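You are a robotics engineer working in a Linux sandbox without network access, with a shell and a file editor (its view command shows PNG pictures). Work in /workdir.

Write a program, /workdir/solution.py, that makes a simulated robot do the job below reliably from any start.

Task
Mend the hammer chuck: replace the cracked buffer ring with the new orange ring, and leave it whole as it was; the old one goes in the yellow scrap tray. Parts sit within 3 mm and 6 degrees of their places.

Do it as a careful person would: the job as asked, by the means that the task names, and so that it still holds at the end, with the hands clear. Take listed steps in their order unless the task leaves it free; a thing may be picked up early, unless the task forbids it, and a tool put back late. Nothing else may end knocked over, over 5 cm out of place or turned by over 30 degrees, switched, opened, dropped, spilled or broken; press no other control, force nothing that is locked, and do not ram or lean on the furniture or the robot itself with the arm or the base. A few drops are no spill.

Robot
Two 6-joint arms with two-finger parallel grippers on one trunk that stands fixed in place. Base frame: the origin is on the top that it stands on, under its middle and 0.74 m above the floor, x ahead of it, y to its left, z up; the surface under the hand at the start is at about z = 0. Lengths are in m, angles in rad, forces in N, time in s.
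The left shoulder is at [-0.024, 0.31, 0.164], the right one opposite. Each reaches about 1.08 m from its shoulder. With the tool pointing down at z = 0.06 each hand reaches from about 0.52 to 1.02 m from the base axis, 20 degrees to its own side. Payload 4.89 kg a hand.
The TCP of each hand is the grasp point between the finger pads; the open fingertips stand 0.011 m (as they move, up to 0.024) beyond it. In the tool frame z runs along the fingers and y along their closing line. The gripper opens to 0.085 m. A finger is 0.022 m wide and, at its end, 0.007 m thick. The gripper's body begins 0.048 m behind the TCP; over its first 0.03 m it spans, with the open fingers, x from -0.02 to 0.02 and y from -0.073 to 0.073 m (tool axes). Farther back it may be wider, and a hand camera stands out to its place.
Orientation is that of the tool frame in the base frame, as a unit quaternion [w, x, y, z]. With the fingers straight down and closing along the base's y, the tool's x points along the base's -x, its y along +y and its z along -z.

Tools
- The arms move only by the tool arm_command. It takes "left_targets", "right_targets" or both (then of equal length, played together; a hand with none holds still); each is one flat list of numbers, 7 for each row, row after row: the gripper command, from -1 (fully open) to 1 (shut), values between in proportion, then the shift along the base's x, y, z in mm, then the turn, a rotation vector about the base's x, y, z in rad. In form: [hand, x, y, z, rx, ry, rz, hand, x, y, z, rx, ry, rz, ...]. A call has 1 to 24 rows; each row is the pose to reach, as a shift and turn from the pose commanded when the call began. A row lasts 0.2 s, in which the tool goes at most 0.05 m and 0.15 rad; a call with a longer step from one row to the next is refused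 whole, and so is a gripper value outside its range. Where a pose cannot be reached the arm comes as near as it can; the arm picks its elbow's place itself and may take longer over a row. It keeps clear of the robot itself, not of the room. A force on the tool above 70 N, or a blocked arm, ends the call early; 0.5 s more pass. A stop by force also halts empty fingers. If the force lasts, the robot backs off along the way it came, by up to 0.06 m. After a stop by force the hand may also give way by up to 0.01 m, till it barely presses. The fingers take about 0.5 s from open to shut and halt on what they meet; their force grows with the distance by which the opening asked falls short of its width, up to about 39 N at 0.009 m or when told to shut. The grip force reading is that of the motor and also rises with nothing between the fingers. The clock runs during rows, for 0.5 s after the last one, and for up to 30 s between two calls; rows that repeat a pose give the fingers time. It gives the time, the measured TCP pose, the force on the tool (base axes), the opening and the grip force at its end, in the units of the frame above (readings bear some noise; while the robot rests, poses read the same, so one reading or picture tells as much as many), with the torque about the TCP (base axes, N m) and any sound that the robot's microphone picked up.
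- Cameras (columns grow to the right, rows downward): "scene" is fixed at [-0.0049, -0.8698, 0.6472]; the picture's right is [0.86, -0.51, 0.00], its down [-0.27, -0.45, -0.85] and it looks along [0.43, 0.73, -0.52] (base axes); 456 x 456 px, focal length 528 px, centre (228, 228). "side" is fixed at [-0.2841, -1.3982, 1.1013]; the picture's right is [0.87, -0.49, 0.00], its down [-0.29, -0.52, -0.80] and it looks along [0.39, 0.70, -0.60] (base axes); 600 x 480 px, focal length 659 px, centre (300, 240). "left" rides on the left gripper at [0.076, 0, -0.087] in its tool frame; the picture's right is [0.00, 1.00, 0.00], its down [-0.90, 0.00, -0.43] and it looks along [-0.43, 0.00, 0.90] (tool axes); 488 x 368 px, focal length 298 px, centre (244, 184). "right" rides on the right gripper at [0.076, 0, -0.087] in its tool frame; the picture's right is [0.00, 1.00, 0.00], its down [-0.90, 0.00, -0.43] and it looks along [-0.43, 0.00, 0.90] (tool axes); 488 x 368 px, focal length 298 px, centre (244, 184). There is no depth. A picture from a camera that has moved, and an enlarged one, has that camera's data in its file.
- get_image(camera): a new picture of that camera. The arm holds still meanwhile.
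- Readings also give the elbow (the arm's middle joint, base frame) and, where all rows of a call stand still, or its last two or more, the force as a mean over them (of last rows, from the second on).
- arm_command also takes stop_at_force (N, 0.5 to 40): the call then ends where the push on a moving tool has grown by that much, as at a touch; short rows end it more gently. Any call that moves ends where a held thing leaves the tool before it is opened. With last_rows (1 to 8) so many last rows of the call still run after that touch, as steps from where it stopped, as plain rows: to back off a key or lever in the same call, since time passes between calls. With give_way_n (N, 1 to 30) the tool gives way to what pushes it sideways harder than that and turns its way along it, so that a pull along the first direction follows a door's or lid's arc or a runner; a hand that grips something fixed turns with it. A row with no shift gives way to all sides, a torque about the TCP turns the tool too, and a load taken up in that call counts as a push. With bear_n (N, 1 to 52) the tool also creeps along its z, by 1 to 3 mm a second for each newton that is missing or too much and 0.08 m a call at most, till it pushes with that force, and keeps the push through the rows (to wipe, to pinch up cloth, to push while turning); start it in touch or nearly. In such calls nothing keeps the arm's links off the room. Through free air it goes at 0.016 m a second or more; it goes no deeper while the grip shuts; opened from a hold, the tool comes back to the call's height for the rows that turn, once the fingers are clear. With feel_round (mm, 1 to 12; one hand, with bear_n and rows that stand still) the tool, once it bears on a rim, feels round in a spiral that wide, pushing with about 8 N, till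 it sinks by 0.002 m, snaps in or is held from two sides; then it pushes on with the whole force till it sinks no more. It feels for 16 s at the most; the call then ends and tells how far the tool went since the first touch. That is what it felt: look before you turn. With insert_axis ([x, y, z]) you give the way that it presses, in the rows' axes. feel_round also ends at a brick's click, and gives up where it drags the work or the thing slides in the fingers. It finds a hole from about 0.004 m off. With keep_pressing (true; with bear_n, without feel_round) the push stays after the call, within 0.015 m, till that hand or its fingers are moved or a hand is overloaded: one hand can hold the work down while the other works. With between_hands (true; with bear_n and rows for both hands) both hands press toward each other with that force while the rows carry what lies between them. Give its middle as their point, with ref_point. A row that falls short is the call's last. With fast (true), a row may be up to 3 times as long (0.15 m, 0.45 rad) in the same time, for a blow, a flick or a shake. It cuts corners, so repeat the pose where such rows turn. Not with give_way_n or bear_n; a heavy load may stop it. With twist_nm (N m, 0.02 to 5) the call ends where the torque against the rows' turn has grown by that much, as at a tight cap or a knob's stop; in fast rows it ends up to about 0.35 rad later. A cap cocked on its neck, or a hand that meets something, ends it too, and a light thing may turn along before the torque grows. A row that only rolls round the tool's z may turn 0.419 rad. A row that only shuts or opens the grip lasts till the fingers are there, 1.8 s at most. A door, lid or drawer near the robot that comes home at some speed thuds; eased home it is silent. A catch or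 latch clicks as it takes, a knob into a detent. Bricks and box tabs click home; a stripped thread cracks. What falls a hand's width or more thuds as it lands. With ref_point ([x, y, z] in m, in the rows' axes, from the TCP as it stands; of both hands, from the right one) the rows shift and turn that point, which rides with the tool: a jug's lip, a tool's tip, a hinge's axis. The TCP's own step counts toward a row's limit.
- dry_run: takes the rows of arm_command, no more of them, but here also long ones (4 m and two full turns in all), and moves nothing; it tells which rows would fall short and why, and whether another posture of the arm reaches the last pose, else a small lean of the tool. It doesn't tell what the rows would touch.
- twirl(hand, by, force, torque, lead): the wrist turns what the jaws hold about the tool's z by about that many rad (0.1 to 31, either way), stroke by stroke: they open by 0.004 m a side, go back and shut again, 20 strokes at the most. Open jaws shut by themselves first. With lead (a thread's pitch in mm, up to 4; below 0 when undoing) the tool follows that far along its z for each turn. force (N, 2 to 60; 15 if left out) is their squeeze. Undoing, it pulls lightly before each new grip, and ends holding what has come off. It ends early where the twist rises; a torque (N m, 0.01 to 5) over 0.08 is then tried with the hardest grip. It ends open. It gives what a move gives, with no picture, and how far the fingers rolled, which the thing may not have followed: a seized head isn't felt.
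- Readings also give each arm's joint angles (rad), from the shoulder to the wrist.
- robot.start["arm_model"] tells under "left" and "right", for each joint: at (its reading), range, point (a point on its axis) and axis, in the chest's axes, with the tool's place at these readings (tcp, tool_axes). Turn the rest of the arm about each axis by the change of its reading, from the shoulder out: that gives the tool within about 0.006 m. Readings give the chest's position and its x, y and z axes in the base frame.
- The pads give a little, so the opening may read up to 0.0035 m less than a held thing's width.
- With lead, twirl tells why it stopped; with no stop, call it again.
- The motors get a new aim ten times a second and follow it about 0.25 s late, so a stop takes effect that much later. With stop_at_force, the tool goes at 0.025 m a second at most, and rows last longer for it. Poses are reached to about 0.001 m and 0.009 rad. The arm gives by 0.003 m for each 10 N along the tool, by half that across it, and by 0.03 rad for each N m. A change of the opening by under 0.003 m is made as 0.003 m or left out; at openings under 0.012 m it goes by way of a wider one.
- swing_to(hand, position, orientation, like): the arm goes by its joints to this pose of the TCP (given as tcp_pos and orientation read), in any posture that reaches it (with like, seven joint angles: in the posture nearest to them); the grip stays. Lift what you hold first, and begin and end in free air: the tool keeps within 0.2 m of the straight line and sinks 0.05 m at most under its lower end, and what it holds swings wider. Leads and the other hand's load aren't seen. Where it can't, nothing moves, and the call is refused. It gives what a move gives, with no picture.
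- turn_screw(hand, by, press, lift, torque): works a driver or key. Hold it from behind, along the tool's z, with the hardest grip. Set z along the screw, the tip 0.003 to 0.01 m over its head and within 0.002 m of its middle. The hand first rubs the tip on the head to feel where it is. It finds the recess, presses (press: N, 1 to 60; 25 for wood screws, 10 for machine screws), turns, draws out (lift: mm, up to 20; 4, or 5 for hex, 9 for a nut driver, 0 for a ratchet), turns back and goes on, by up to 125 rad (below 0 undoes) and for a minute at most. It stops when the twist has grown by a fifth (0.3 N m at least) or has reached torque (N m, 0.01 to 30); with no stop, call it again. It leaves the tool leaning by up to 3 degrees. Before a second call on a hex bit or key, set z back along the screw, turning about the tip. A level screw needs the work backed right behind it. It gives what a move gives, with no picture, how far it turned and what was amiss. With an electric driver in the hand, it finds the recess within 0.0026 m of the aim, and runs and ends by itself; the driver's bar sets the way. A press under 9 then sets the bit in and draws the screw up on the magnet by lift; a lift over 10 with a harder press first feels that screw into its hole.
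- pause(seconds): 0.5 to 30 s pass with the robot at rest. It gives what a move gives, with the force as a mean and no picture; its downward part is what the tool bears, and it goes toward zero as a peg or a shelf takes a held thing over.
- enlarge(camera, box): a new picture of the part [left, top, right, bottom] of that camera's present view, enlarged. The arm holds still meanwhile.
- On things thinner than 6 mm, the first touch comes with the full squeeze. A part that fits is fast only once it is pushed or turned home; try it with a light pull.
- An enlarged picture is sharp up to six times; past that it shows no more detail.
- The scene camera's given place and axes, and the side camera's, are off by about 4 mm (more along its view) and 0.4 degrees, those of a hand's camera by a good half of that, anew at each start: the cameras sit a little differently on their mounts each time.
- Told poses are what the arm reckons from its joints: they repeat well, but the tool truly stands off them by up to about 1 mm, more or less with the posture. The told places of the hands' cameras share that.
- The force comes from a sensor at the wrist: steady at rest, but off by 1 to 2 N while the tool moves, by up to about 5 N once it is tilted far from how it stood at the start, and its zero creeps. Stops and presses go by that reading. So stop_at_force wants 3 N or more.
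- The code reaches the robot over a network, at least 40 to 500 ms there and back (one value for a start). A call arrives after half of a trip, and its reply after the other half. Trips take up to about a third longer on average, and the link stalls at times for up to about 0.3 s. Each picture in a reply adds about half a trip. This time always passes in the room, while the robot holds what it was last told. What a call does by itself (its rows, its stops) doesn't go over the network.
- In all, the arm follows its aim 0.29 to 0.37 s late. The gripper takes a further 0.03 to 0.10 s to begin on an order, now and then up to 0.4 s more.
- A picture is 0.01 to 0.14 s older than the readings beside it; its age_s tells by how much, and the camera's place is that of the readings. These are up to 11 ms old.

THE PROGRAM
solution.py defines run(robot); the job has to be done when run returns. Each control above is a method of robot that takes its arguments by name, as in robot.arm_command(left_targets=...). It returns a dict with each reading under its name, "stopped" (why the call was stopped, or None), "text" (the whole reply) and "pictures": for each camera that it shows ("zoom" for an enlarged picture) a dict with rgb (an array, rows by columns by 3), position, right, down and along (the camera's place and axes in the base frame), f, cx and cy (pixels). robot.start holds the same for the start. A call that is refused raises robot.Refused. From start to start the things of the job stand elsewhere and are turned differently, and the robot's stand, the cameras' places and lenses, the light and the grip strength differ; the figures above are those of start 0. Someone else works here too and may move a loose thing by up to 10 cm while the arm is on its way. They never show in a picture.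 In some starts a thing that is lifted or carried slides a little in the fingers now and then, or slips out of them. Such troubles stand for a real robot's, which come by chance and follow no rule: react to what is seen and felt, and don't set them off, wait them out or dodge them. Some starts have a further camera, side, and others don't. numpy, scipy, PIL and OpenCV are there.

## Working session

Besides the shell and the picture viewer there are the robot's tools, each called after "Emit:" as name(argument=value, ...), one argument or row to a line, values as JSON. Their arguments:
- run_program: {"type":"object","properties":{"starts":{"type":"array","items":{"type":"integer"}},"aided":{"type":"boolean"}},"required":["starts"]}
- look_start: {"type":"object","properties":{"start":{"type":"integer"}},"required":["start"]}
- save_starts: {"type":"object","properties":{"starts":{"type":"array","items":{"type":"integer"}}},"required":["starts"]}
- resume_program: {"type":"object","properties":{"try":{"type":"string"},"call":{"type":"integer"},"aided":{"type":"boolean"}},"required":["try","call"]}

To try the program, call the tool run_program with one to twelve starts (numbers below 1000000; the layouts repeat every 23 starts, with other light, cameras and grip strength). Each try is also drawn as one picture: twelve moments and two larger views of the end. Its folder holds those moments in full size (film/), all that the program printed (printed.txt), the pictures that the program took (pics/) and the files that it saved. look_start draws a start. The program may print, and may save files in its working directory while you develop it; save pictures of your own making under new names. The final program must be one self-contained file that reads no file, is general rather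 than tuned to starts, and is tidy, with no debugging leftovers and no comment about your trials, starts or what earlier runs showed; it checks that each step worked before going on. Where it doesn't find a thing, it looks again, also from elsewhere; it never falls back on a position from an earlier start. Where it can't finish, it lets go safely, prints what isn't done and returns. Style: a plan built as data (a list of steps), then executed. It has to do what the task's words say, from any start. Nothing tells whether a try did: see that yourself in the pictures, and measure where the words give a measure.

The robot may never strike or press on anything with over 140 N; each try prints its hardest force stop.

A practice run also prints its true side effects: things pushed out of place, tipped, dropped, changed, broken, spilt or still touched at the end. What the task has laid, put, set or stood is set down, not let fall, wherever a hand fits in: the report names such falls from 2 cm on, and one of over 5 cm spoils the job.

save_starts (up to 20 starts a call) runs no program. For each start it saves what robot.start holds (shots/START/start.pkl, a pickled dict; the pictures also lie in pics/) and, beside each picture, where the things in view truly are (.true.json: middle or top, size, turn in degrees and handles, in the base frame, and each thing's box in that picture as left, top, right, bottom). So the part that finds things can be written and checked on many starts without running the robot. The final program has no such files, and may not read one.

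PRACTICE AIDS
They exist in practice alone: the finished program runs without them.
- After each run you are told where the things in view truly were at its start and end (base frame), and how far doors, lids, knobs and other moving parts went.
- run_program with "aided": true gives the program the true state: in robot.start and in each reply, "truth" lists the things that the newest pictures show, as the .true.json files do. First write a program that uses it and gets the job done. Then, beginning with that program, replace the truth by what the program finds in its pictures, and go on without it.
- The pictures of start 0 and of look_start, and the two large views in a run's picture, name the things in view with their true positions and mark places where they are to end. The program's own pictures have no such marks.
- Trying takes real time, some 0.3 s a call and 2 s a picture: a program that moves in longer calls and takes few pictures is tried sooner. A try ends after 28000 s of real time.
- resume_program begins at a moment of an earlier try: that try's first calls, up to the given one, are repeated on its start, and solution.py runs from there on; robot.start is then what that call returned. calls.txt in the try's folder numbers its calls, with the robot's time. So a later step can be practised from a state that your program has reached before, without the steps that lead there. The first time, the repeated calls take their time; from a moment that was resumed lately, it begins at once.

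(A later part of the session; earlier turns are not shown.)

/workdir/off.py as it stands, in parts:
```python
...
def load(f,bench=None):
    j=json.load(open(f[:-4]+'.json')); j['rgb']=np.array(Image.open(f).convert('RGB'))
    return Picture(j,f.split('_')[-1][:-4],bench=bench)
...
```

Emit:
run_program(
  starts=[73,74,75,76,77,78,79,80,81,82,83,84],
)

```text
start 73: the program ran to its end; ended at 454 s after 295 calls; force stops 0; side effects: none; picture: runs/048_start73/film.png
truly, at the start (base frame, m): hammer nose barrel middle [0.291, -0.41, 0.064], turned -87.0 degrees; orange ring middle [0.293, -0.28, 0.007], turned -45.0 degrees; grey grip sleeve middle [0.291, -0.41, 0.083], turned -87.0 degrees; black dust cap middle [0.291, -0.41, 0.12], turned -87.0 degrees; scrap tray top [0.421, -0.47, 0.004], turned -90.0 degrees; upper drill shell middle [0.342, 0.018, 0.012], turned -90.0 degrees; grey terminal block middle [0.441, 0.115, 0.015], turned -90.0 degrees; tall black ring gear middle [0.276, -0.7, 0.01], turned -90.0 degrees; gearbox housing middle [0.286, -0.82, 0.038], turned -90.0 degrees; green control board middle [0.441, 0.175, 0.016], turned -90.0 degrees; cordless drill leaflet middle [0.587, 0.245, 0.133], turned -90.0 degrees; short bronze ring gear middle [0.366, -0.7, 0.007], turned -90.0 degrees; blue capacitor middle [0.441, 0.23, 0.015], turned -90.0 degrees; large ball bearing middle [0.376, -0.83, 0.005], turned -90.0 degrees; drill battery middle [0.209, 0.065, 0.024], turned -90.0 degrees; lower drill shell middle [0.287, 0.216, 0.018], turned -90.0 degrees
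truly, at the end (base frame, m): hammer nose barrel middle [0.291, -0.41, 0.064], turned -87.0 degrees; orange ring middle [0.291, -0.41, 0.069], turned -46.0 degrees; grey grip sleeve middle [0.291, -0.41, 0.083], turned -87.0 degrees; black dust cap middle [0.291, -0.41, 0.12], turned 4.0 degrees; cracked buffer ring middle [0.416, -0.466, 0.011], turned 126.0 degrees; scrap tray top [0.421, -0.462, 0.004], turned -90.0 degrees; tall black ring gear middle [0.276, -0.7, 0.01], turned -90.0 degrees; gearbox housing middle [0.286, -0.82, 0.038], turned -90.0 degrees; short bronze ring gear middle [0.366, -0.7, 0.007], turned -90.0 degrees; yellow scrap tray middle [0.421, -0.462, 0.015], turned -90.0 degrees; large ball bearing middle [0.376, -0.83, 0.005], turned -90.0 degrees; hammer chuck leaflet middle [0.586, -0.348, 0.133], turned -88.0 degrees; gearbox end cover middle [0.453, -0.7, 0.008], turned -90.0 degrees
The chuck is mended and the cracked ring lies in the scrap tray.

start 74: the program ran to its end; ended at 5085 s after 709 calls; force stops 0; side effects: none; picture: runs/048_start74/film.png
truly, at the start (base frame, m): hammer nose barrel middle [0.429, -0.356, 0.064], turned -142.0 degrees; orange ring middle [0.261, -0.429, 0.007], turned 131.0 degrees; grey grip sleeve middle [0.429, -0.356, 0.083], turned -142.0 degrees; black dust cap middle [0.429, -0.356, 0.12], turned -142.0 degrees; scrap tray top [0.471, -0.52, 0.004], turned -90.0 degrees; upper drill shell middle [0.392, -0.032, 0.012], turned -90.0 degrees; drill battery middle [0.259, 0.015, 0.024], turned -90.0 degrees; grey terminal block middle [0.491, 0.065, 0.015], turned -90.0 degrees; green control board middle [0.491, 0.125, 0.016], turned -90.0 degrees; lower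 drill shell middle [0.337, 0.166, 0.018], turned -90.0 degrees; yellow scrap tray middle [0.471, -0.52, 0.015], turned -90.0 degrees; short bronze ring gear middle [0.416, -0.75, 0.007], turned -90.0 degrees; tall black ring gear middle [0.326, -0.75, 0.01], turned -90.0 degrees; gearbox end cover middle [0.503, -0.75, 0.008], turned -90.0 degrees; blue capacitor middle [0.491, 0.18, 0.015], turned -90.0 degrees; hammer chuck leaflet middle [0.643, -0.387, 0.133], turned -89.0 degrees
truly, at the end (base frame, m): hammer nose barrel middle [0.429, -0.356, 0.064], turned -142.0 degrees; orange ring middle [0.261, -0.429, 0.007], turned 131.0 degrees; bronze stop ring middle [0.429, -0.356, 0.081], turned -142.0 degrees; grey grip sleeve middle [0.638, -0.059, 0.025], turned 180.0 degrees; black dust cap middle [0.36, -0.25, 0.012], turned 174.0 degrees; cracked buffer ring middle [0.429, -0.356, 0.069], turned -142.0 degrees; scrap tray top [0.471, -0.52, 0.004], turned -90.0 degrees; drill battery middle [0.259, 0.015, 0.024], turned -90.0 degrees; lower drill shell middle [0.337, 0.166, 0.018], turned -90.0 degrees; upper drill shell middle [0.392, -0.032, 0.012], turned -90.0 degrees
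grip sleeve: it slipped out of the fingers
grip sleeve: the grip sleeve is not where it was
grip sleeve: the grip sleeve is not where it was
grip sleeve: the grip sleeve is nowhere to be seen
grip sleeve: the grip sleeve is not where it was
grip sleeve: the grip sleeve is not where it was
grip sleeve: the grip sleeve is nowhere to be seen
grip sleeve: the right hand finds no way to get there
grip sleeve: the right hand finds no way to get there
grip sleeve: neither hand can get to it
grip sleeve: neither hand can get to it
grip sleeve: the grip sleeve is not where it was
grip sleeve: the grip sleeve is not where it was
grip sleeve: the grip sleeve is nowhere to be seen
Stopped: the grip sleeve could not be brought to the bench. Not done: grip sleeve to the bench, stop ring to the bench, cracked ring to the tray, orange ring to the spindle, stop ring to the spindle, grip sleeve to the spindle, dust cap to the spindle

start 75: the program ran to its end; ended at 524 s after 304 calls; force stops 0; side effects: none; picture: runs/048_start75/film.png
truly, at the start (base frame, m): hammer nose barrel middle [0.401, -0.134, 0.064], turned -124.0 degrees; orange ring middle [0.191, -0.266, 0.007], turned 131.0 degrees; grey grip sleeve middle [0.401, -0.134, 0.083], turned -124.0 degrees; black dust cap middle [0.401, -0.134, 0.12], turned -124.0 degrees; scrap tray top [0.405, -0.319, 0.004], turned -132.0 degrees; gearbox end cover middle [0.503, -0.6, 0.008], turned -90.0 degrees; upper drill shell middle [0.392, 0.118, 0.012], turned -90.0 degrees; short bronze ring gear middle [0.416, -0.6, 0.007], turned -90.0 degrees; hammer chuck leaflet middle [0.612, -0.22, 0.133], turned -87.0 degrees; mixer gearbox leaflet middle [0.648, -0.845, 0.133], turned -90.0 degrees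; drill battery middle [0.259, 0.165, 0.024], turned -90.0 degrees; grey terminal block middle [0.491, 0.215, 0.015], turned -90.0 degrees; gearbox housing middle [0.336, -0.72, 0.038], turned -90.0 degrees; yellow scrap tray middle [0.405, -0.319, 0.015], turned -132.0 degrees
truly, at the end (base frame, m): hammer nose barrel middle [0.397, -0.133, 0.064], turned -124.0 degrees; orange ring middle [0.397, -0.132, 0.069], turned 127.0 degrees; grey grip sleeve middle [0.397, -0.133, 0.083], turned -125.0 degrees; black dust cap middle [0.397, -0.133, 0.12], turned -125.0 degrees; cracked buffer ring middle [0.402, -0.32, 0.011], turned 118.0 degrees; scrap tray top [0.405, -0.319, 0.004], turned -132.0 degrees; hammer chuck leaflet middle [0.612, -0.22, 0.133], turned -87.0 degrees; yellow scrap tray middle [0.405, -0.319, 0.015], turned -132.0 degrees; upper drill shell middle [0.392, 0.118, 0.012], turned -90.0 degrees
The chuck is mended and the cracked ring lies in the scrap tray.

start 76: the program ran to its end; ended at 562 s after 289 calls; force stops 0; side effects: none; picture: runs/048_start76/film.png
truly, at the start (base frame, m): hammer nose barrel middle [0.222, -0.178, 0.064], turned -95.0 degrees; orange ring middle [0.336, -0.209, 0.007], turned 109.0 degrees; grey grip sleeve middle [0.222, -0.178, 0.083], turned -95.0 degrees; black dust cap middle [0.222, -0.178, 0.12], turned -95.0 degrees; scrap tray top [0.277, -0.381, 0.004], turned 156.0 degrees; hammer chuck leaflet middle [0.545, -0.22, 0.133], turned -91.0 degrees; gearbox end cover middle [0.403, -0.6, 0.008], turned -90.0 degrees; mixer gearbox leaflet middle [0.548, -0.845, 0.133], turned -90.0 degrees; short bronze ring gear middle [0.316, -0.6, 0.007], turned -90.0 degrees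; large ball bearing middle [0.326, -0.73, 0.005], turned -90.0 degrees; upper drill shell middle [0.292, 0.118, 0.012], turned -90.0 degrees; grey terminal block middle [0.391, 0.215, 0.015], turned -90.0 degrees; cordless drill leaflet middle [0.537, 0.345, 0.133], turned -90.0 degrees; tall black ring gear middle [0.226, -0.6, 0.01], turned -90.0 degrees
truly, at the end (base frame, m): hammer nose barrel middle [0.223, -0.178, 0.064], turned -96.0 degrees; orange ring middle [0.223, -0.178, 0.069], turned 107.0 degrees; grey grip sleeve middle [0.223, -0.179, 0.083], turned -96.0 degrees; black dust cap middle [0.223, -0.178, 0.12], turned -96.0 degrees; cracked buffer ring middle [0.276, -0.381, 0.011], turned -46.0 degrees; scrap tray top [0.277, -0.381, 0.004], turned 156.0 degrees; yellow scrap tray middle [0.277, -0.381, 0.015], turned 156.0 degrees; hammer chuck leaflet middle [0.545, -0.22, 0.133], turned -91.0 degrees; upper drill shell middle [0.292, 0.118, 0.012], turned -90.0 degrees
orange ring: it is not seen between the fingers
The chuck is mended and the cracked ring lies in the scrap tray.

start 77: the program ran to its end; ended at 487 s after 282 calls; force stops 0; side effects: none; picture: runs/048_start77/film.png
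truly, at the start (base frame, m): hammer nose barrel middle [0.395, -0.346, 0.064], turned -68.0 degrees; orange ring middle [0.366, -0.535, 0.007], turned 162.0 degrees; grey grip sleeve middle [0.395, -0.346, 0.083], turned -68.0 degrees; black dust cap middle [0.395, -0.346, 0.12], turned -68.0 degrees; scrap tray top [0.214, -0.406, 0.004], turned -9.0 degrees; hammer chuck leaflet middle [0.581, -0.395, 0.133], turned -88.0 degrees; upper drill shell middle [0.342, -0.032, 0.012], turned -90.0 degrees; grey terminal block middle [0.441, 0.065, 0.015], turned -90.0 degrees; green control board middle [0.441, 0.125, 0.016], turned -90.0 degrees; cordless drill leaflet middle [0.587, 0.195, 0.133], turned -90.0 degrees; yellow scrap tray middle [0.214, -0.406, 0.015], turned -9.0 degrees; blue capacitor middle [0.441, 0.18, 0.015], turned -90.0 degrees; drill battery middle [0.209, 0.015, 0.024], turned -90.0 degrees; lower drill shell middle [0.287, 0.166, 0.018], turned -90.0 degrees
truly, at the end (base frame, m): hammer nose barrel middle [0.395, -0.346, 0.064], turned -68.0 degrees; orange ring middle [0.395, -0.346, 0.069], turned 160.0 degrees; grey grip sleeve middle [0.395, -0.346, 0.083], turned -68.0 degrees; black dust cap middle [0.395, -0.346, 0.12], turned -68.0 degrees; cracked buffer ring middle [0.216, -0.406, 0.011], turned -31.0 degrees; scrap tray top [0.226, -0.408, 0.004], turned -9.0 degrees; hammer chuck leaflet middle [0.581, -0.395, 0.133], turned -88.0 degrees; cordless drill leaflet middle [0.587, 0.195, 0.133], turned -90.0 degrees; drill motor middle [0.444, 0.26, 0.018], turned -90.0 degrees; blue capacitor middle [0.441, 0.18, 0.015], turned -90.0 degrees; green control board middle [0.441, 0.125, 0.016], turned -90.0 degrees; yellow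 scrap tray middle [0.226, -0.408, 0.015], turned -9.0 degrees; lower drill shell middle [0.287, 0.166, 0.018], turned -90.0 degrees; grey terminal block middle [0.441, 0.065, 0.015], turned -90.0 degrees; trigger switch middle [0.201, 0.388, 0.016], turned -90.0 degrees; upper drill shell middle [0.342, -0.032, 0.012], turned -90.0 degrees
orange ring: it is not seen between the fingers
The chuck is mended and the cracked ring lies in the scrap tray.

start 78: the program ran to its end; ended at 548 s after 294 calls; force stops 0; side effects: none; picture: runs/048_start78/film.png
truly, at the start (base frame, m): hammer nose barrel middle [0.402, -0.203, 0.064], turned -131.0 degrees; orange ring middle [0.278, -0.335, 0.007], turned -141.0 degrees; grey grip sleeve middle [0.402, -0.203, 0.083], turned -131.0 degrees; black dust cap middle [0.402, -0.203, 0.12], turned -131.0 degrees; scrap tray top [0.471, -0.37, 0.004], turned -90.0 degrees; short bronze ring gear middle [0.416, -0.6, 0.007], turned -90.0 degrees; gearbox end cover middle [0.503, -0.6, 0.008], turned -90.0 degrees; tall black ring gear middle [0.326, -0.6, 0.01], turned -90.0 degrees; hammer chuck leaflet middle [0.644, -0.255, 0.133], turned -90.0 degrees; large ball bearing middle [0.426, -0.73, 0.005], turned -90.0 degrees; gearbox housing middle [0.336, -0.72, 0.038], turned -90.0 degrees; upper drill shell middle [0.392, 0.118, 0.012], turned -90.0 degrees; mixer gearbox leaflet middle [0.648, -0.845, 0.133], turned -90.0 degrees; yellow scrap tray middle [0.471, -0.37, 0.015], turned -90.0 degrees; grey terminal block middle [0.491, 0.215, 0.015], turned -90.0 degrees; drill battery middle [0.259, 0.165, 0.024], turned -90.0 degrees
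truly, at the end (base frame, m): hammer nose barrel middle [0.402, -0.203, 0.064], turned -131.0 degrees; orange ring middle [0.402, -0.203, 0.069], turned -137.0 degrees; grey grip sleeve middle [0.402, -0.203, 0.083], turned -128.0 degrees; black dust cap middle [0.402, -0.203, 0.12], turned -129.0 degrees; cracked buffer ring middle [0.467, -0.372, 0.011], turned 112.0 degrees; scrap tray top [0.471, -0.37, 0.004], turned -90.0 degrees; hammer chuck leaflet middle [0.644, -0.255, 0.133], turned -90.0 degrees; yellow scrap tray middle [0.471, -0.37, 0.015], turned -90.0 degrees; upper drill shell middle [0.392, 0.118, 0.012], turned -90.0 degrees
orange ring: it is not seen between the fingers
The chuck is mended and the cracked ring lies in the scrap tray.

start 79: the program ran to its end; ended at 524 s after 303 calls; force stops 0; side effects: none; picture: runs/048_start79/film.png
truly, at the start (base frame, m): hammer nose barrel middle [0.344, -0.194, 0.064], turned -94.0 degrees; orange ring middle [0.275, -0.386, 0.007], turned -121.0 degrees; grey grip sleeve middle [0.344, -0.194, 0.083], turned -94.0 degrees; black dust cap middle [0.344, -0.194, 0.12], turned -94.0 degrees; scrap tray top [0.471, -0.37, 0.004], turned -90.0 degrees; gearbox end cover middle [0.503, -0.6, 0.008], turned -90.0 degrees; short bronze ring gear middle [0.416, -0.6, 0.007], turned -90.0 degrees; upper drill shell middle [0.392, 0.118, 0.012], turned -90.0 degrees; large ball bearing middle [0.426, -0.73, 0.005], turned -90.0 degrees; tall black ring gear middle [0.326, -0.6, 0.01], turned -90.0 degrees; gearbox housing middle [0.336, -0.72, 0.038], turned -90.0 degrees; mixer gearbox leaflet middle [0.648, -0.845, 0.133], turned -90.0 degrees; hammer chuck leaflet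 middle [0.644, -0.2, 0.133], turned -90.0 degrees; drill battery middle [0.259, 0.165, 0.024], turned -90.0 degrees; yellow scrap tray middle [0.471, -0.37, 0.015], turned -90.0 degrees; grey terminal block middle [0.491, 0.215, 0.015], turned -90.0 degrees
truly, at the end (base frame, m): hammer nose barrel middle [0.344, -0.194, 0.064], turned -94.0 degrees; orange ring middle [0.344, -0.194, 0.069], turned -119.0 degrees; grey grip sleeve middle [0.344, -0.194, 0.083], turned -95.0 degrees; black dust cap middle [0.344, -0.194, 0.12], turned -96.0 degrees; cracked buffer ring middle [0.469, -0.372, 0.011], turned 10.0 degrees; scrap tray top [0.471, -0.37, 0.004], turned -90.0 degrees; hammer chuck leaflet middle [0.644, -0.2, 0.133], turned -90.0 degrees; yellow scrap tray middle [0.471, -0.37, 0.015], turned -90.0 degrees; upper drill shell middle [0.392, 0.118, 0.012], turned -90.0 degrees
The chuck is mended and the cracked ring lies in the scrap tray.

start 80: the program ran to its end; ended at 614 s after 316 calls; force stops 0; side effects: none; picture: runs/048_start80/film.png
truly, at the start (base frame, m): hammer nose barrel middle [0.299, -0.196, 0.064], turned -88.0 degrees; orange ring middle [0.446, -0.367, 0.007], turned -72.0 degrees; grey grip sleeve middle [0.299, -0.196, 0.083], turned -88.0 degrees; black dust cap middle [0.299, -0.196, 0.12], turned -88.0 degrees; scrap tray top [0.447, -0.256, 0.004], turned 156.0 degrees; short bronze ring gear middle [0.416, -0.6, 0.007], turned -90.0 degrees; hammer chuck leaflet middle [0.635, -0.216, 0.133], turned -90.0 degrees; gearbox end cover middle [0.503, -0.6, 0.008], turned -90.0 degrees; tall black ring gear middle [0.326, -0.6, 0.01], turned -90.0 degrees; upper drill shell middle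 [0.392, 0.118, 0.012], turned -90.0 degrees; yellow scrap tray middle [0.447, -0.256, 0.015], turned 156.0 degrees; gearbox housing middle [0.336, -0.72, 0.038], turned -90.0 degrees; large ball bearing middle [0.426, -0.73, 0.005], turned -90.0 degrees; grey terminal block middle [0.491, 0.215, 0.015], turned -90.0 degrees; drill battery middle [0.259, 0.165, 0.024], turned -90.0 degrees; green control board middle [0.491, 0.275, 0.016], turned -90.0 degrees
truly, at the end (base frame, m): hammer nose barrel middle [0.299, -0.196, 0.064], turned -88.0 degrees; orange ring middle [0.299, -0.196, 0.069], turned -64.0 degrees; grey grip sleeve middle [0.299, -0.196, 0.083], turned -89.0 degrees; black dust cap middle [0.299, -0.196, 0.12], turned -86.0 degrees; cracked buffer ring middle [0.447, -0.256, 0.011], turned -141.0 degrees; scrap tray top [0.447, -0.256, 0.004], turned 156.0 degrees; green control board middle [0.491, 0.275, 0.016], turned -90.0 degrees; grey terminal block middle [0.491, 0.215, 0.015], turned -90.0 degrees; lower drill shell middle [0.337, 0.316, 0.018], turned -90.0 degrees; yellow scrap tray middle [0.447, -0.256, 0.015], turned 156.0 degrees; cordless drill leaflet middle [0.637, 0.345, 0.133], turned -90.0 degrees; blue capacitor middle [0.491, 0.33, 0.015], turned -90.0 degrees; upper drill shell middle [0.392, 0.118, 0.012], turned -90.0 degrees; drill battery middle [0.259, 0.165, 0.024], turned -90.0 degrees; drill motor middle [0.494, 0.41, 0.018], turned -90.0 degrees; hammer chuck leaflet middle [0.635, -0.216, 0.133], turned -90.0 degrees
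orange ring: it is not seen between the fingers
grip sleeve: it sits badly in the fingers
The chuck is mended and the cracked ring lies in the scrap tray.

start 81: the program ran to its end; ended at 459 s after 295 calls; force stops 0; side effects: none; picture: runs/048_start81/film.png
truly, at the start (base frame, m): hammer nose barrel middle [0.361, -0.224, 0.064], turned -101.0 degrees; orange ring middle [0.186, -0.331, 0.007], turned 62.0 degrees; grey grip sleeve middle [0.361, -0.224, 0.083], turned -101.0 degrees; black dust cap middle [0.361, -0.224, 0.12], turned -101.0 degrees; scrap tray top [0.471, -0.37, 0.004], turned -90.0 degrees; short bronze ring gear middle [0.416, -0.6, 0.007], turned -90.0 degrees; gearbox end cover middle [0.503, -0.6, 0.008], turned -90.0 degrees; upper drill shell middle [0.392, 0.118, 0.012], turned -90.0 degrees; yellow scrap tray middle [0.471, -0.37, 0.015], turned -90.0 degrees; tall black ring gear middle [0.326, -0.6, 0.01], turned -90.0 degrees; hammer chuck leaflet middle [0.634, -0.233, 0.133], turned -90.0 degrees; drill battery middle [0.259, 0.165, 0.024], turned -90.0 degrees; gearbox housing middle [0.336, -0.72, 0.038], turned -90.0 degrees; large ball bearing middle [0.426, -0.73, 0.005], turned -90.0 degrees
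truly, at the end (base frame, m): hammer nose barrel middle [0.361, -0.224, 0.064], turned -101.0 degrees; orange ring middle [0.361, -0.224, 0.069], turned 64.0 degrees; grey grip sleeve middle [0.361, -0.225, 0.083], turned -99.0 degrees; black dust cap middle [0.361, -0.224, 0.12], turned -99.0 degrees; cracked buffer ring middle [0.473, -0.37, 0.011], turned 20.0 degrees; scrap tray top [0.471, -0.37, 0.004], turned -90.0 degrees; hammer chuck leaflet middle [0.634, -0.233, 0.133], turned -90.0 degrees; yellow scrap tray middle [0.471, -0.37, 0.015], turned -90.0 degrees
The chuck is mended and the cracked ring lies in the scrap tray.

start 82: the program ran to its end; ended at 1081 s after 658 calls; force stops 0; side effects: none; picture: runs/048_start82/film.png
truly, at the start (base frame, m): hammer nose barrel middle [0.377, -0.146, 0.064], turned -107.0 degrees; orange ring middle [0.199, -0.407, 0.007], turned -154.0 degrees; grey grip sleeve middle [0.377, -0.146, 0.083], turned -107.0 degrees; black dust cap middle [0.377, -0.146, 0.12], turned -107.0 degrees; scrap tray top [0.375, -0.33, 0.004], turned 31.0 degrees; hammer chuck leaflet middle [0.598, -0.246, 0.133], turned -85.0 degrees; gearbox end cover middle [0.503, -0.6, 0.008], turned -90.0 degrees; short bronze ring gear middle [0.416, -0.6, 0.007], turned -90.0 degrees; upper drill shell middle [0.392, 0.118, 0.012], turned -90.0 degrees; large ball bearing middle [0.426, -0.73, 0.005], turned -90.0 degrees; mixer gearbox leaflet middle [0.648, -0.845, 0.133], turned -90.0 degrees; tall black ring gear middle [0.326, -0.6, 0.01], turned -90.0 degrees; gearbox housing middle [0.336, -0.72, 0.038], turned -90.0 degrees; grey terminal block middle [0.491, 0.215, 0.015], turned -90.0 degrees
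truly, at the end (base frame, m): hammer nose barrel middle [0.378, -0.146, 0.064], turned -107.0 degrees; orange ring middle [0.199, -0.407, 0.007], turned -154.0 degrees; bronze stop ring middle [0.409, -0.021, 0.005], turned -152.0 degrees; grey grip sleeve middle [0.249, -0.187, 0.025], turned -108.0 degrees; black dust cap middle [0.274, -0.072, 0.012], turned -107.0 degrees; cracked buffer ring middle [0.369, -0.315, 0.011], turned -65.0 degrees; scrap tray top [0.375, -0.33, 0.004], turned 31.0 degrees; green control board middle [0.491, 0.275, 0.016], turned -90.0 degrees; grey terminal block middle [0.491, 0.215, 0.015], turned -90.0 degrees; lower drill shell middle [0.337, 0.316, 0.018], turned -90.0 degrees; cordless drill leaflet middle [0.637, 0.345, 0.133], turned -90.0 degrees; blue capacitor middle [0.491, 0.33, 0.015], turned -90.0 degrees; upper drill shell middle [0.392, 0.118, 0.012], turned -90.0 degrees; drill battery middle [0.259, 0.165, 0.024], turned -90.0 degrees; drill motor middle [0.494, 0.41, 0.018], turned -90.0 degrees; yellow scrap tray middle [0.375, -0.33, 0.015], turned 31.0 degrees
cracked ring: it slipped out of the fingers
cracked ring: it is no longer under the hand
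cracked ring: it is no longer under the hand
cracked ring: it is no longer under the hand
cracked ring: it is no longer under the hand
cracked ring: the fingers met something on the way down
cracked ring: it is no longer under the hand
cracked ring: the fingers met something on the way down
cracked ring: it is no longer under the hand
cracked ring: it is no longer under the hand
cracked ring: it is no longer under the hand
cracked ring: it is no longer under the hand
cracked ring: it is no longer under the hand
cracked ring: the fingers met something on the way down
cracked ring: it is no longer under the hand
orange ring: the left hand finds no way to get there
orange ring: the orange ring is nowhere to be seen
orange ring: the orange ring is nowhere to be seen
orange ring: the orange ring is nowhere to be seen
Stopped: the orange ring could not be brought to the spindle. Not done: orange ring to the spindle, stop ring to the spindle, grip sleeve to the spindle, dust cap to the spindle

start 83: the program ran to its end; ended at 518 s after 338 calls; force stops 0; side effects: none; picture: runs/048_start83/film.png
truly, at the start (base frame, m): hammer nose barrel middle [0.401, -0.287, 0.064], turned -151.0 degrees; orange ring middle [0.352, -0.454, 0.007], turned 36.0 degrees; grey grip sleeve middle [0.401, -0.287, 0.083], turned -151.0 degrees; black dust cap middle [0.401, -0.287, 0.12], turned -151.0 degrees; scrap tray top [0.471, -0.47, 0.004], turned -90.0 degrees; yellow scrap tray middle [0.471, -0.47, 0.015], turned -90.0 degrees; upper drill shell middle [0.392, 0.018, 0.012], turned -90.0 degrees; gearbox end cover middle [0.503, -0.7, 0.008], turned -90.0 degrees; short bronze ring gear middle [0.416, -0.7, 0.007], turned -90.0 degrees; grey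 terminal block middle [0.491, 0.115, 0.015], turned -90.0 degrees; tall black ring gear middle [0.326, -0.7, 0.01], turned -90.0 degrees; green control board middle [0.491, 0.175, 0.016], turned -90.0 degrees; hammer chuck leaflet middle [0.635, -0.259, 0.133], turned -91.0 degrees; cordless drill leaflet middle [0.637, 0.245, 0.133], turned -90.0 degrees; drill battery middle [0.259, 0.065, 0.024], turned -90.0 degrees; blue capacitor middle [0.491, 0.23, 0.015], turned -90.0 degrees
truly, at the end (base frame, m): hammer nose barrel middle [0.402, -0.287, 0.064], turned -151.0 degrees; orange ring middle [0.401, -0.287, 0.069], turned 37.0 degrees; grey grip sleeve middle [0.402, -0.287, 0.083], turned -121.0 degrees; black dust cap middle [0.402, -0.287, 0.12], turned -156.0 degrees; cracked buffer ring middle [0.472, -0.47, 0.011], turned 89.0 degrees; scrap tray top [0.471, -0.47, 0.004], turned -90.0 degrees; hammer chuck leaflet middle [0.635, -0.259, 0.133], turned -91.0 degrees; cordless drill leaflet middle [0.637, 0.245, 0.133], turned -90.0 degrees; blue capacitor middle [0.491, 0.23, 0.015], turned -90.0 degrees; lower drill shell middle [0.337, 0.216, 0.018], turned -90.0 degrees; drill motor middle [0.494, 0.31, 0.018], turned -90.0 degrees; green control board middle [0.491, 0.175, 0.016], turned -90.0 degrees; grey terminal block middle [0.491, 0.115, 0.015], turned -90.0 degrees; yellow scrap tray middle [0.471, -0.47, 0.015], turned -90.0 degrees; drill battery middle [0.259, 0.065, 0.024], turned -90.0 degrees; upper drill shell middle [0.392, 0.018, 0.012], turned -90.0 degrees
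grip sleeve: it sits badly in the fingers
The chuck is mended and the cracked ring lies in the scrap tray.

start 84: the program ran to its end; ended at 527 s after 351 calls; force stops 0; side effects: none; picture: runs/048_start84/film.png
truly, at the start (base frame, m): hammer nose barrel middle [0.345, -0.323, 0.064], turned -32.0 degrees; orange ring middle [0.357, -0.54, 0.007], turned 118.0 degrees; grey grip sleeve middle [0.345, -0.323, 0.083], turned -32.0 degrees; black dust cap middle [0.345, -0.323, 0.12], turned -32.0 degrees; scrap tray top [0.471, -0.52, 0.004], turned -90.0 degrees; upper drill shell middle [0.392, -0.032, 0.012], turned -90.0 degrees; drill battery middle [0.259, 0.015, 0.024], turned -90.0 degrees; grey terminal block middle [0.491, 0.065, 0.015], turned -90.0 degrees; yellow scrap tray middle [0.471, -0.52, 0.015], turned -90.0 degrees; lower drill shell middle [0.337, 0.166, 0.018], turned -90.0 degrees; green control board middle [0.491, 0.125, 0.016], turned -90.0 degrees; hammer chuck leaflet middle [0.633, -0.359, 0.133], turned -90.0 degrees; blue capacitor middle [0.491, 0.18, 0.015], turned -90.0 degrees; gearbox end cover middle [0.503, -0.75, 0.008], turned -90.0 degrees; cordless drill leaflet middle [0.637, 0.195, 0.133], turned -90.0 degrees; short bronze ring gear middle [0.416, -0.75, 0.007], turned -90.0 degrees
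truly, at the end (base frame, m): hammer nose barrel middle [0.344, -0.322, 0.064], turned -32.0 degrees; orange ring middle [0.345, -0.323, 0.069], turned 80.0 degrees; grey grip sleeve middle [0.344, -0.323, 0.083], turned -34.0 degrees; black dust cap middle [0.344, -0.322, 0.12], turned -33.0 degrees; cracked buffer ring middle [0.471, -0.518, 0.011], turned -50.0 degrees; scrap tray top [0.472, -0.52, 0.004], turned -90.0 degrees; drill motor middle [0.494, 0.26, 0.018], turned -90.0 degrees; cordless drill leaflet middle [0.637, 0.195, 0.133], turned -90.0 degrees; blue capacitor middle [0.491, 0.18, 0.015], turned -90.0 degrees; lower drill shell middle [0.337, 0.166, 0.018], turned -90.0 degrees; green control board middle [0.491, 0.125, 0.016], turned -90.0 degrees; hammer chuck leaflet middle [0.633, -0.359, 0.133], turned -90.0 degrees; grey terminal block middle [0.491, 0.065, 0.015], turned -90.0 degrees; yellow scrap tray middle [0.472, -0.52, 0.015], turned -90.0 degrees; upper drill shell middle [0.392, -0.032, 0.012], turned -90.0 degrees; drill battery middle [0.259, 0.015, 0.024], turned -90.0 degrees
orange ring: it does not go over the tip of the spindle
orange ring: it is not seen between the fingers
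The chuck is mended and the cracked ring lies in the scrap tray.
```

View /workdir/runs/048_start82/film.png

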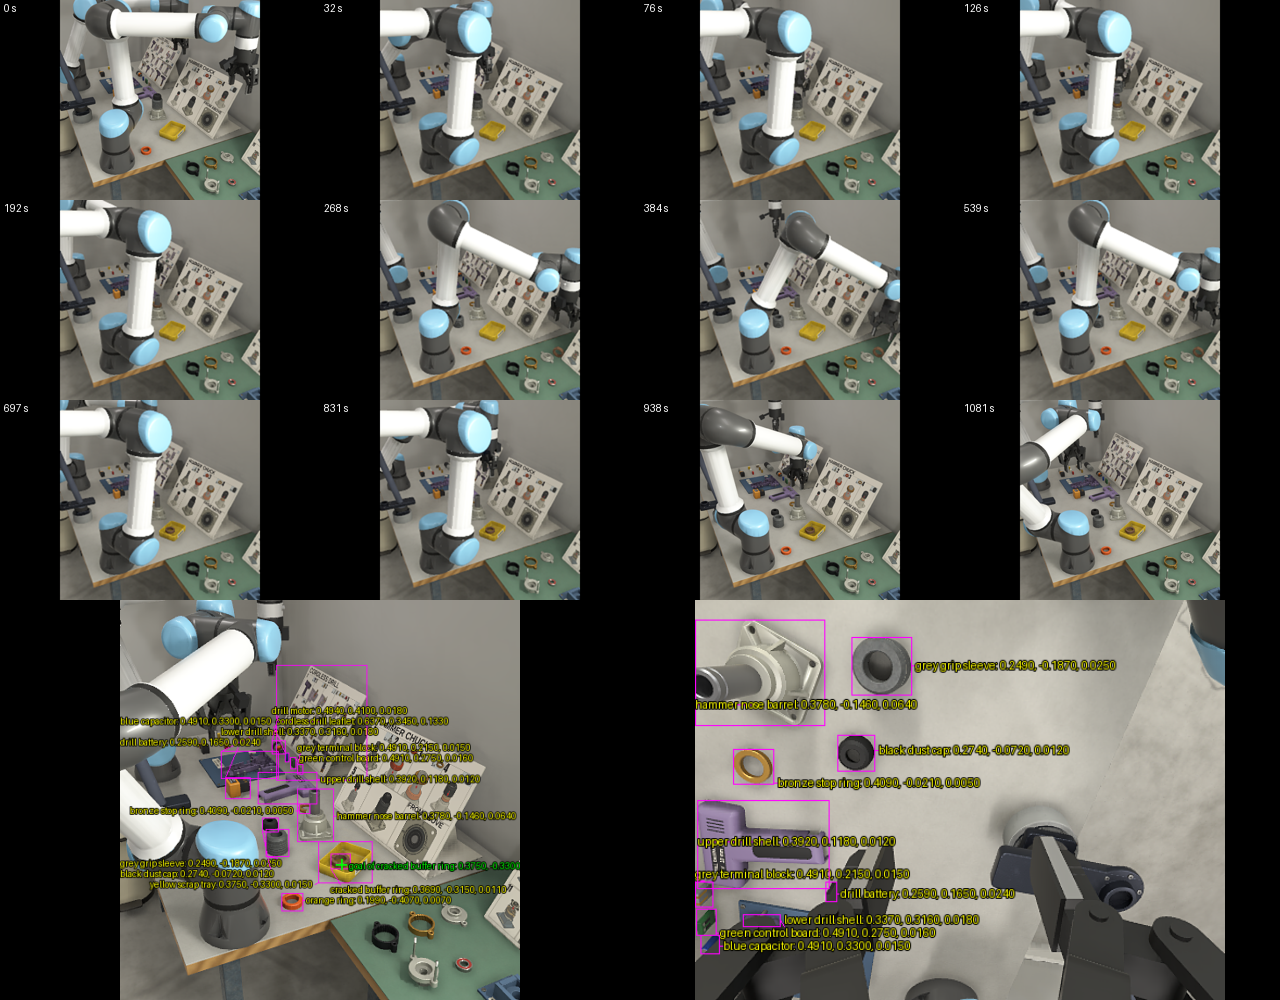

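```bash
cd /workdir; ls runs/048_start82; sed -n 140,215p runs/048_start82/calls.txt | cut -c1-200
```

```text
calls.txt
film
film.png
pics
printed.txt
solution.py
140 227.3 s enlarge
141 235.2 s arm_command
142 238.0 s arm_command
143 239.7 s arm_command
144 240.0 s dry_run
145 245.4 s arm_command
146 250.8 s arm_command
147 252.2 s arm_command
148 252.3 s get_image
149 252.6 s enlarge
150 253.7 s dry_run
151 258.5 s arm_command
152 258.7 s get_image
153 259.0 s enlarge
154 260.3 s dry_run
155 263.7 s arm_command
156 263.9 s get_image
157 264.1 s enlarge
158 264.8 s dry_run
159 268.4 s arm_command
160 268.5 s get_image
161 268.8 s enlarge
162 269.9 s dry_run
163 275.2 s arm_command
164 278.1 s arm_command
165 278.2 s get_image
166 278.5 s enlarge
167 281.8 s dry_run
168 285.4 s arm_command
169 285.6 s get_image
170 285.8 s enlarge
171 288.9 s dry_run
172 294.3 s arm_command
173 298.5 s arm_command
174 298.7 s get_image
175 298.9 s enlarge
176 304.3 s arm_command
177 304.5 s get_image
178 304.8 s enlarge
179 305.8 s enlarge
180 308.9 s arm_command
181 309.1 s get_image
182 309.3 s enlarge
183 311.5 s arm_command
184 311.8 s dry_run
185 313.4 s arm_command
186 313.5 s get_image
187 313.8 s enlarge
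188 319.4 s arm_command
189 319.6 s get_image
190 319.8 s enlarge
191 321.1 s enlarge
192 322.7 s enlarge
193 323.1 s enlarge
194 327.2 s arm_command
195 328.9 s arm_command
196 329.1 s get_image
197 329.4 s enlarge
198 331.6 s arm_command
199 331.8 s dry_run
200 333.4 s arm_command
201 333.6 s get_image
202 333.8 s enlarge
203 339.3 s arm_command
204 339.4 s get_image
205 339.7 s enlarge
206 340.9 s enlarge
207 344.3 s arm_command
208 345.5 s arm_command
209 345.6 s get_image
210 345.9 s enlarge
211 348.1 s arm_command
212 348.3 s dry_run
213 353.7 s arm_command
214 356.1 s arm_command
215 356.2 s get_image
```

```bash
cd /workdir && cat > sh.py <<'E'
import sys,glob
from PIL import Image,ImageDraw
d='runs/'+sys.argv[1]; lo,hi=int(sys.argv[2]),int(sys.argv[3]); n=int(sys.argv[4]) if len(sys.argv)>4 else 6
kind=sys.argv[5] if len(sys.argv)>5 else ''
fs=[f for f in sorted(glob.glob(d+'/pics/*.png'),key=lambda f:int(f.split('/')[-1].split('_')[0])) if lo<=int(f.split('/')[-1].split('_')[0])<=hi and (kind!='full' or 'zoom' not in f)]
S=1320//n; h=int(S*0.8); M=Image.new('RGB',(S*n,h*((len(fs)+n-1)//n)))
for k,f in enumerate(fs):
    i=Image.open(f).convert('RGB'); i.thumbnail((S,h)); M.paste(i,(k%n*S,k//n*h)); ImageDraw.Draw(M).text((k%n*S+3,k//n*h+3),f.split('/')[-1][:-4],fill=(255,0,255))
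M.save('m.png'); print(len(fs))
E
ls runs/048_start82/pics/*.png | xargs -n1 basename | sort -n | tr '\n' ' ' | sed 's/.png//g' | cut -c1-1800; python3 sh.py 048_start82 108 165 6
```

```text
000_left 000_right 000_scene 000_side 001_scene 002_zoom 003_zoom 004_zoom 005_scene 006_zoom 007_zoom 008_zoom 009_scene 010_zoom 011_zoom 012_zoom 019_left 022_left 026_left 031_left 032_zoom 035_left 036_zoom 040_left 041_zoom 044_left 045_zoom 049_left 050_zoom 055_left 056_zoom 060_left 061_zoom 064_left 065_zoom 073_left 074_zoom 078_left 088_left 089_zoom 094_left 095_zoom 102_left 103_zoom 106_left 115_left 116_zoom 120_left 121_zoom 128_left 129_zoom 132_left 140_left 141_zoom 145_left 146_zoom 154_left 155_zoom 161_left 162_zoom 163_zoom 164_zoom 165_zoom 175_right 176_zoom 180_right 181_zoom 184_right 185_zoom 189_right 190_zoom 194_right 195_zoom 199_right 200_zoom 204_right 205_zoom 208_right 209_zoom 210_zoom 212_right 213_zoom 217_right 218_zoom 220_right 221_zoom 222_zoom 224_zoom 225_zoom 228_right 229_zoom 233_right 234_zoom 237_right 238_zoom 239_zoom 242_right 243_zoom 248_right 249_zoom 252_right 253_zoom 254_zoom 257_right 258_zoom 262_right 263_zoom 268_right 269_zoom 273_right 274_zoom 276_right 277_zoom 278_zoom 282_right 283_zoom 287_right 288_zoom 292_right 293_zoom 299_right 300_zoom 302_right 303_zoom 304_zoom 305_zoom 306_zoom 310_right 311_zoom 315_right 316_zoom 318_right 319_zoom 320_zoom 323_right 324_zoom 328_right 329_zoom 332_right 333_zoom 334_zoom 335_zoom 336_zoom 339_right 340_zoom 344_right 345_zoom 347_right 348_zoom 349_zoom 350_zoom 353_right 354_zoom 359_right 360_zoom 362_right 363_zoom 364_zoom 367_right 368_zoom 373_right 374_zoom 378_right 379_zoom 383_right 384_zoom 386_right 387_zoom 388_zoom 390_zoom 393_right 394_zoom 398_right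 399_zoom 401_right 402_zoom 410_right 411_zoom 414_right 415_zoom 418_right 419_zoom 427_right 428_zoom 429_right 430_zoom 460_left 463_left 464_zoom 465_scene 466_zoom 467_zoom 468_zoom 469_s
18
```

View /workdir/m.png

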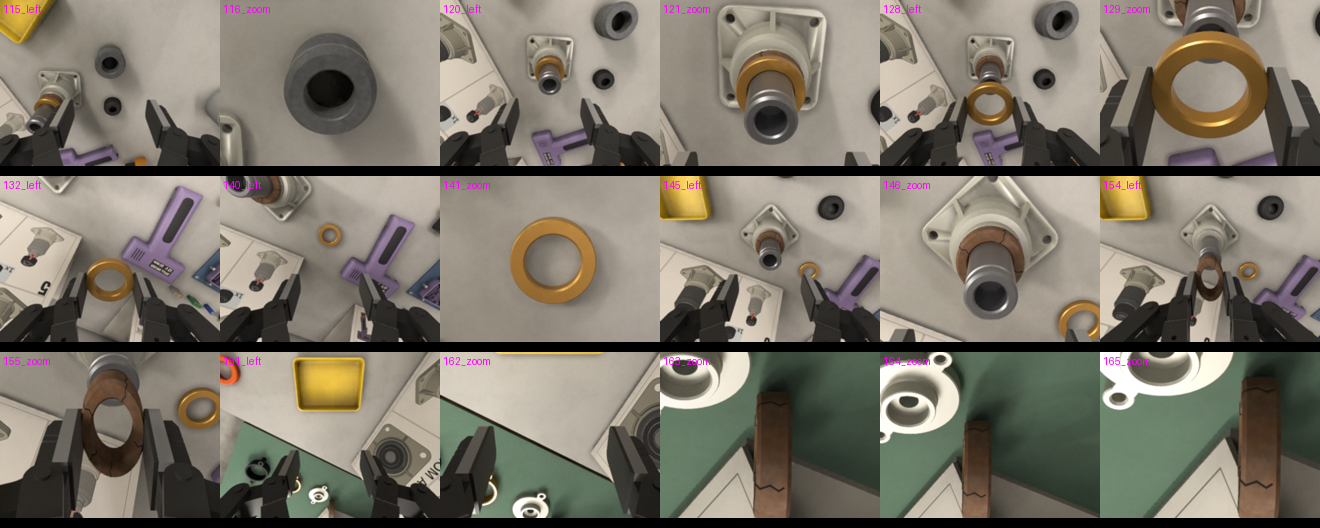

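```bash
cd /workdir && python3 sh.py 048_start82 175 430 8 full; python3 - <<'E'
import json,glob
for n in (175,184,194,199,204,208,212,220,237,252,276,401,410,414,418,427,429):
    j=json.load(open(glob.glob('runs/048_start82/pics/%d_*.json'%n)[0])); print(n,[round(x,3) for x in j['position']],[round(x,2) for x in j['along']])
E
```

```text
52
175 [0.616, -0.571, 0.279] [-0.37, -0.2, -0.91]
184 [0.556, -0.587, 0.278] [-0.06, -0.42, -0.9]
194 [0.53, -0.624, 0.278] [0.38, 0.2, -0.9]
199 [0.561, -0.687, 0.278] [-0.04, 0.43, -0.9]
204 [0.619, -0.575, 0.277] [-0.38, -0.21, -0.9]
208 [0.619, -0.573, 0.179] [-0.37, -0.21, -0.9]
212 [0.619, -0.572, 0.278] [-0.37, -0.21, -0.9]
220 [0.651, -0.556, 0.139] [-0.66, -0.37, -0.65]
237 [0.62, -0.575, 0.178] [-0.38, -0.2, -0.9]
252 [0.516, -0.631, 0.196] [0.14, 0.08, -0.99]
276 [0.515, -0.631, 0.196] [0.14, 0.08, -0.99]
401 [0.449, -0.668, 0.124] [0.73, 0.41, -0.54]
410 [0.478, -0.651, 0.278] [0.38, 0.21, -0.9]
414 [0.396, -0.359, 0.278] [-0.22, 0.37, -0.9]
418 [0.389, -0.351, 0.279] [-0.23, 0.37, -0.9]
427 [0.418, -0.391, 0.277] [-0.23, 0.37, -0.9]
429 [0.418, -0.391, 0.277] [-0.23, 0.37, -0.9]
```

View /workdir/m.png

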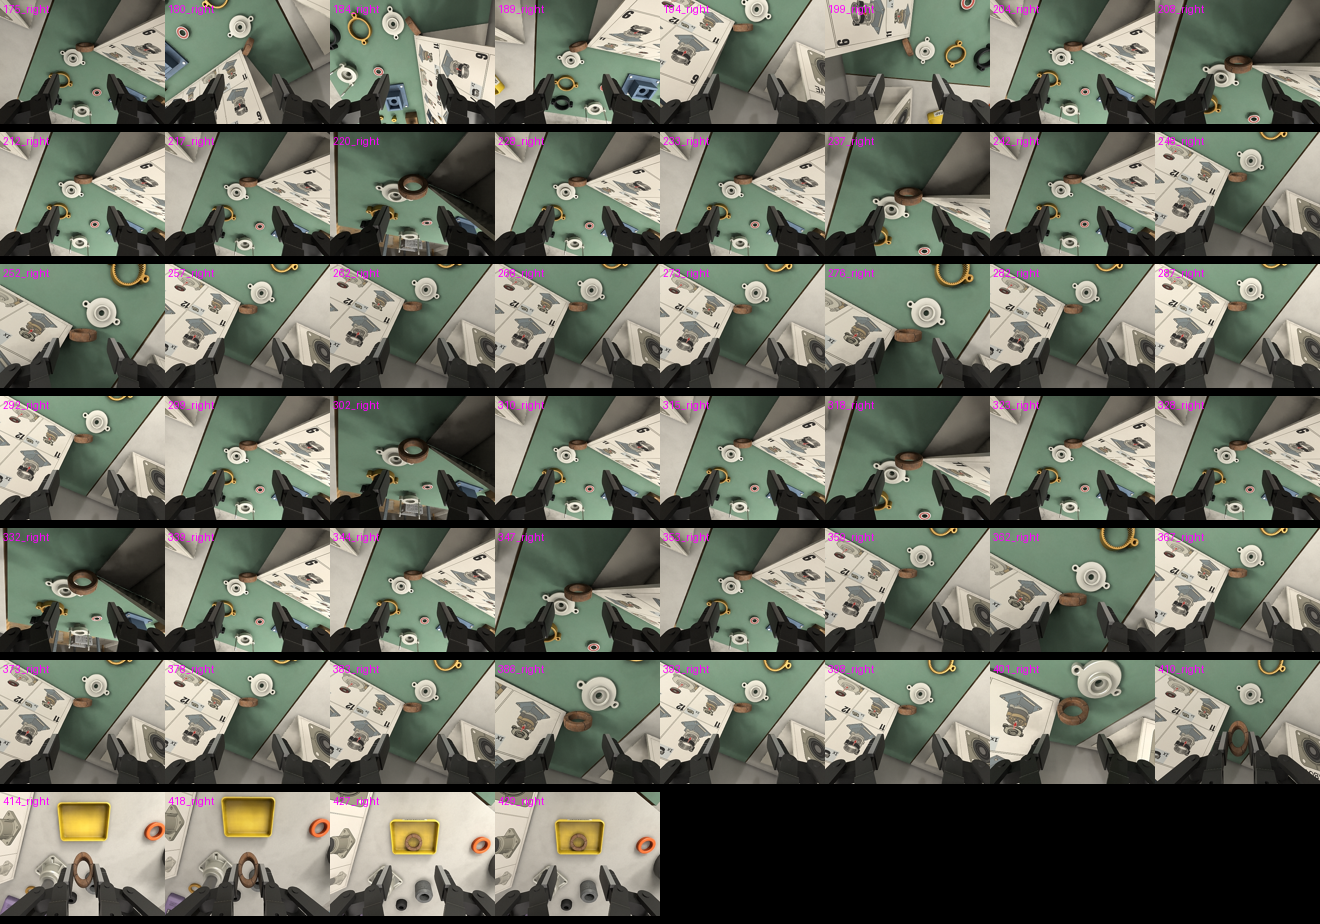

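```bash
cd /workdir && python3 sh.py 048_start82 429 520 8; sed -n 368,430p runs/048_start82/calls.txt | awk '{printf "%s:%s:%s ", $1,$2,$4}'; python3 - <<'E'
import json,glob
for f in sorted(glob.glob('runs/048_start82/pics/*.json'),key=lambda f:int(f.split('/')[-1].split('_')[0])):
    n=int(f.split('/')[-1].split('_')[0])
    if 429<n<560 and 'zoom' not in f:
        j=json.load(open(f)); print(f.split('/')[-1],[round(x,3) for x in j['position']],[round(x,2) for x in j['along']])
E
```

```text
34
368:604.1:enlarge 369:605.1:dry_run 370:609.7:arm_command 371:609.9:get_image 372:610.1:enlarge 373:611.0:dry_run 374:612.5:arm_command 375:612.7:get_image 376:613.0:enlarge 377:615.3:arm_command 378:619.9:arm_command 379:624.6:arm_command 380:626.2:arm_command 381:629.9:arm_command 382:631.1:arm_command 383:631.3:get_image 384:631.5:enlarge 385:632.1:get_image 386:632.4:enlarge 387:638.3:arm_command 388:643.7:arm_command 389:646.1:arm_command 390:647.4:arm_command 391:647.7:dry_run 392:647.9:dry_run 393:648.0:dry_run 394:648.1:dry_run 395:648.3:dry_run 396:648.5:dry_run 397:648.6:dry_run 398:648.8:dry_run 399:648.9:dry_run 400:649.1:dry_run 401:649.2:dry_run 402:649.4:dry_run 403:649.5:dry_run 404:649.7:dry_run 405:649.9:dry_run 406:650.0:dry_run 407:650.2:dry_run 408:650.3:dry_run 409:650.5:dry_run 410:650.6:dry_run 411:650.8:dry_run 412:651.0:dry_run 413:651.1:dry_run 414:651.3:dry_run 415:651.4:dry_run 416:651.6:get_image 417:657.8:arm_command 418:659.0:arm_command 419:659.2:get_image 420:659.5:enlarge 421:660.6:get_image 422:661.6:enlarge 423:662.8:enlarge 424:663.0:enlarge 425:663.3:get_image 426:664.4:enlarge 427:669.1:dry_run 428:671.9:arm_command 429:672.0:get_image 430:673.1:enlarge 460_left.json [0.353, 0.279, 0.448] [0.38, -0.18, -0.91]
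463_left.json [0.331, -0.087, 0.278] [0.28, -0.32, -0.9]
465_scene.json [-0.168, -1.329, 0.799] [0.38, 0.79, -0.47]
469_side.json [-0.476, -2.05, 1.24] [0.36, 0.8, -0.48]
473_left.json [0.332, -0.049, 0.417] [0.16, -0.4, -0.9]
482_left.json [0.284, -0.299, 0.417] [0.44, 0.0, -0.9]
485_left.json [0.234, -0.341, 0.418] [0.43, -0.0, -0.9]
492_left.json [0.288, -0.122, 0.418] [0.41, 0.13, -0.9]
495_left.json [0.338, -0.255, 0.418] [-0.01, -0.43, -0.9]
502_left.json [0.333, -0.37, 0.418] [0.16, 0.4, -0.9]
506_left.json [0.167, 0.075, 0.418] [-0.09, -0.42, -0.9]
516_right.json [0.333, -0.05, 0.419] [0.16, -0.4, -0.9]
522_right.json [0.284, -0.299, 0.418] [0.43, -0.0, -0.9]
525_right.json [0.284, -0.5, 0.418] [0.43, 0.0, -0.9]
528_right.json [0.288, -0.121, 0.418] [0.41, 0.12, -0.91]
531_right.json [0.361, -0.324, 0.417] [-0.01, -0.43, -0.9]
539_right.json [0.333, -0.37, 0.418] [0.16, 0.4, -0.9]
542_right.json [0.168, -0.223, 0.418] [-0.1, 0.42, -0.9]
543_right.json [0.168, -0.223, 0.418] [-0.1, 0.42, -0.9]
545_right.json [0.308, -0.174, 0.278] [0.4, 0.16, -0.9]
547_scene.json [-0.168, -1.329, 0.799] [0.38, 0.79, -0.47]
556_side.json [-0.476, -2.05, 1.24] [0.36, 0.8, -0.48]
```

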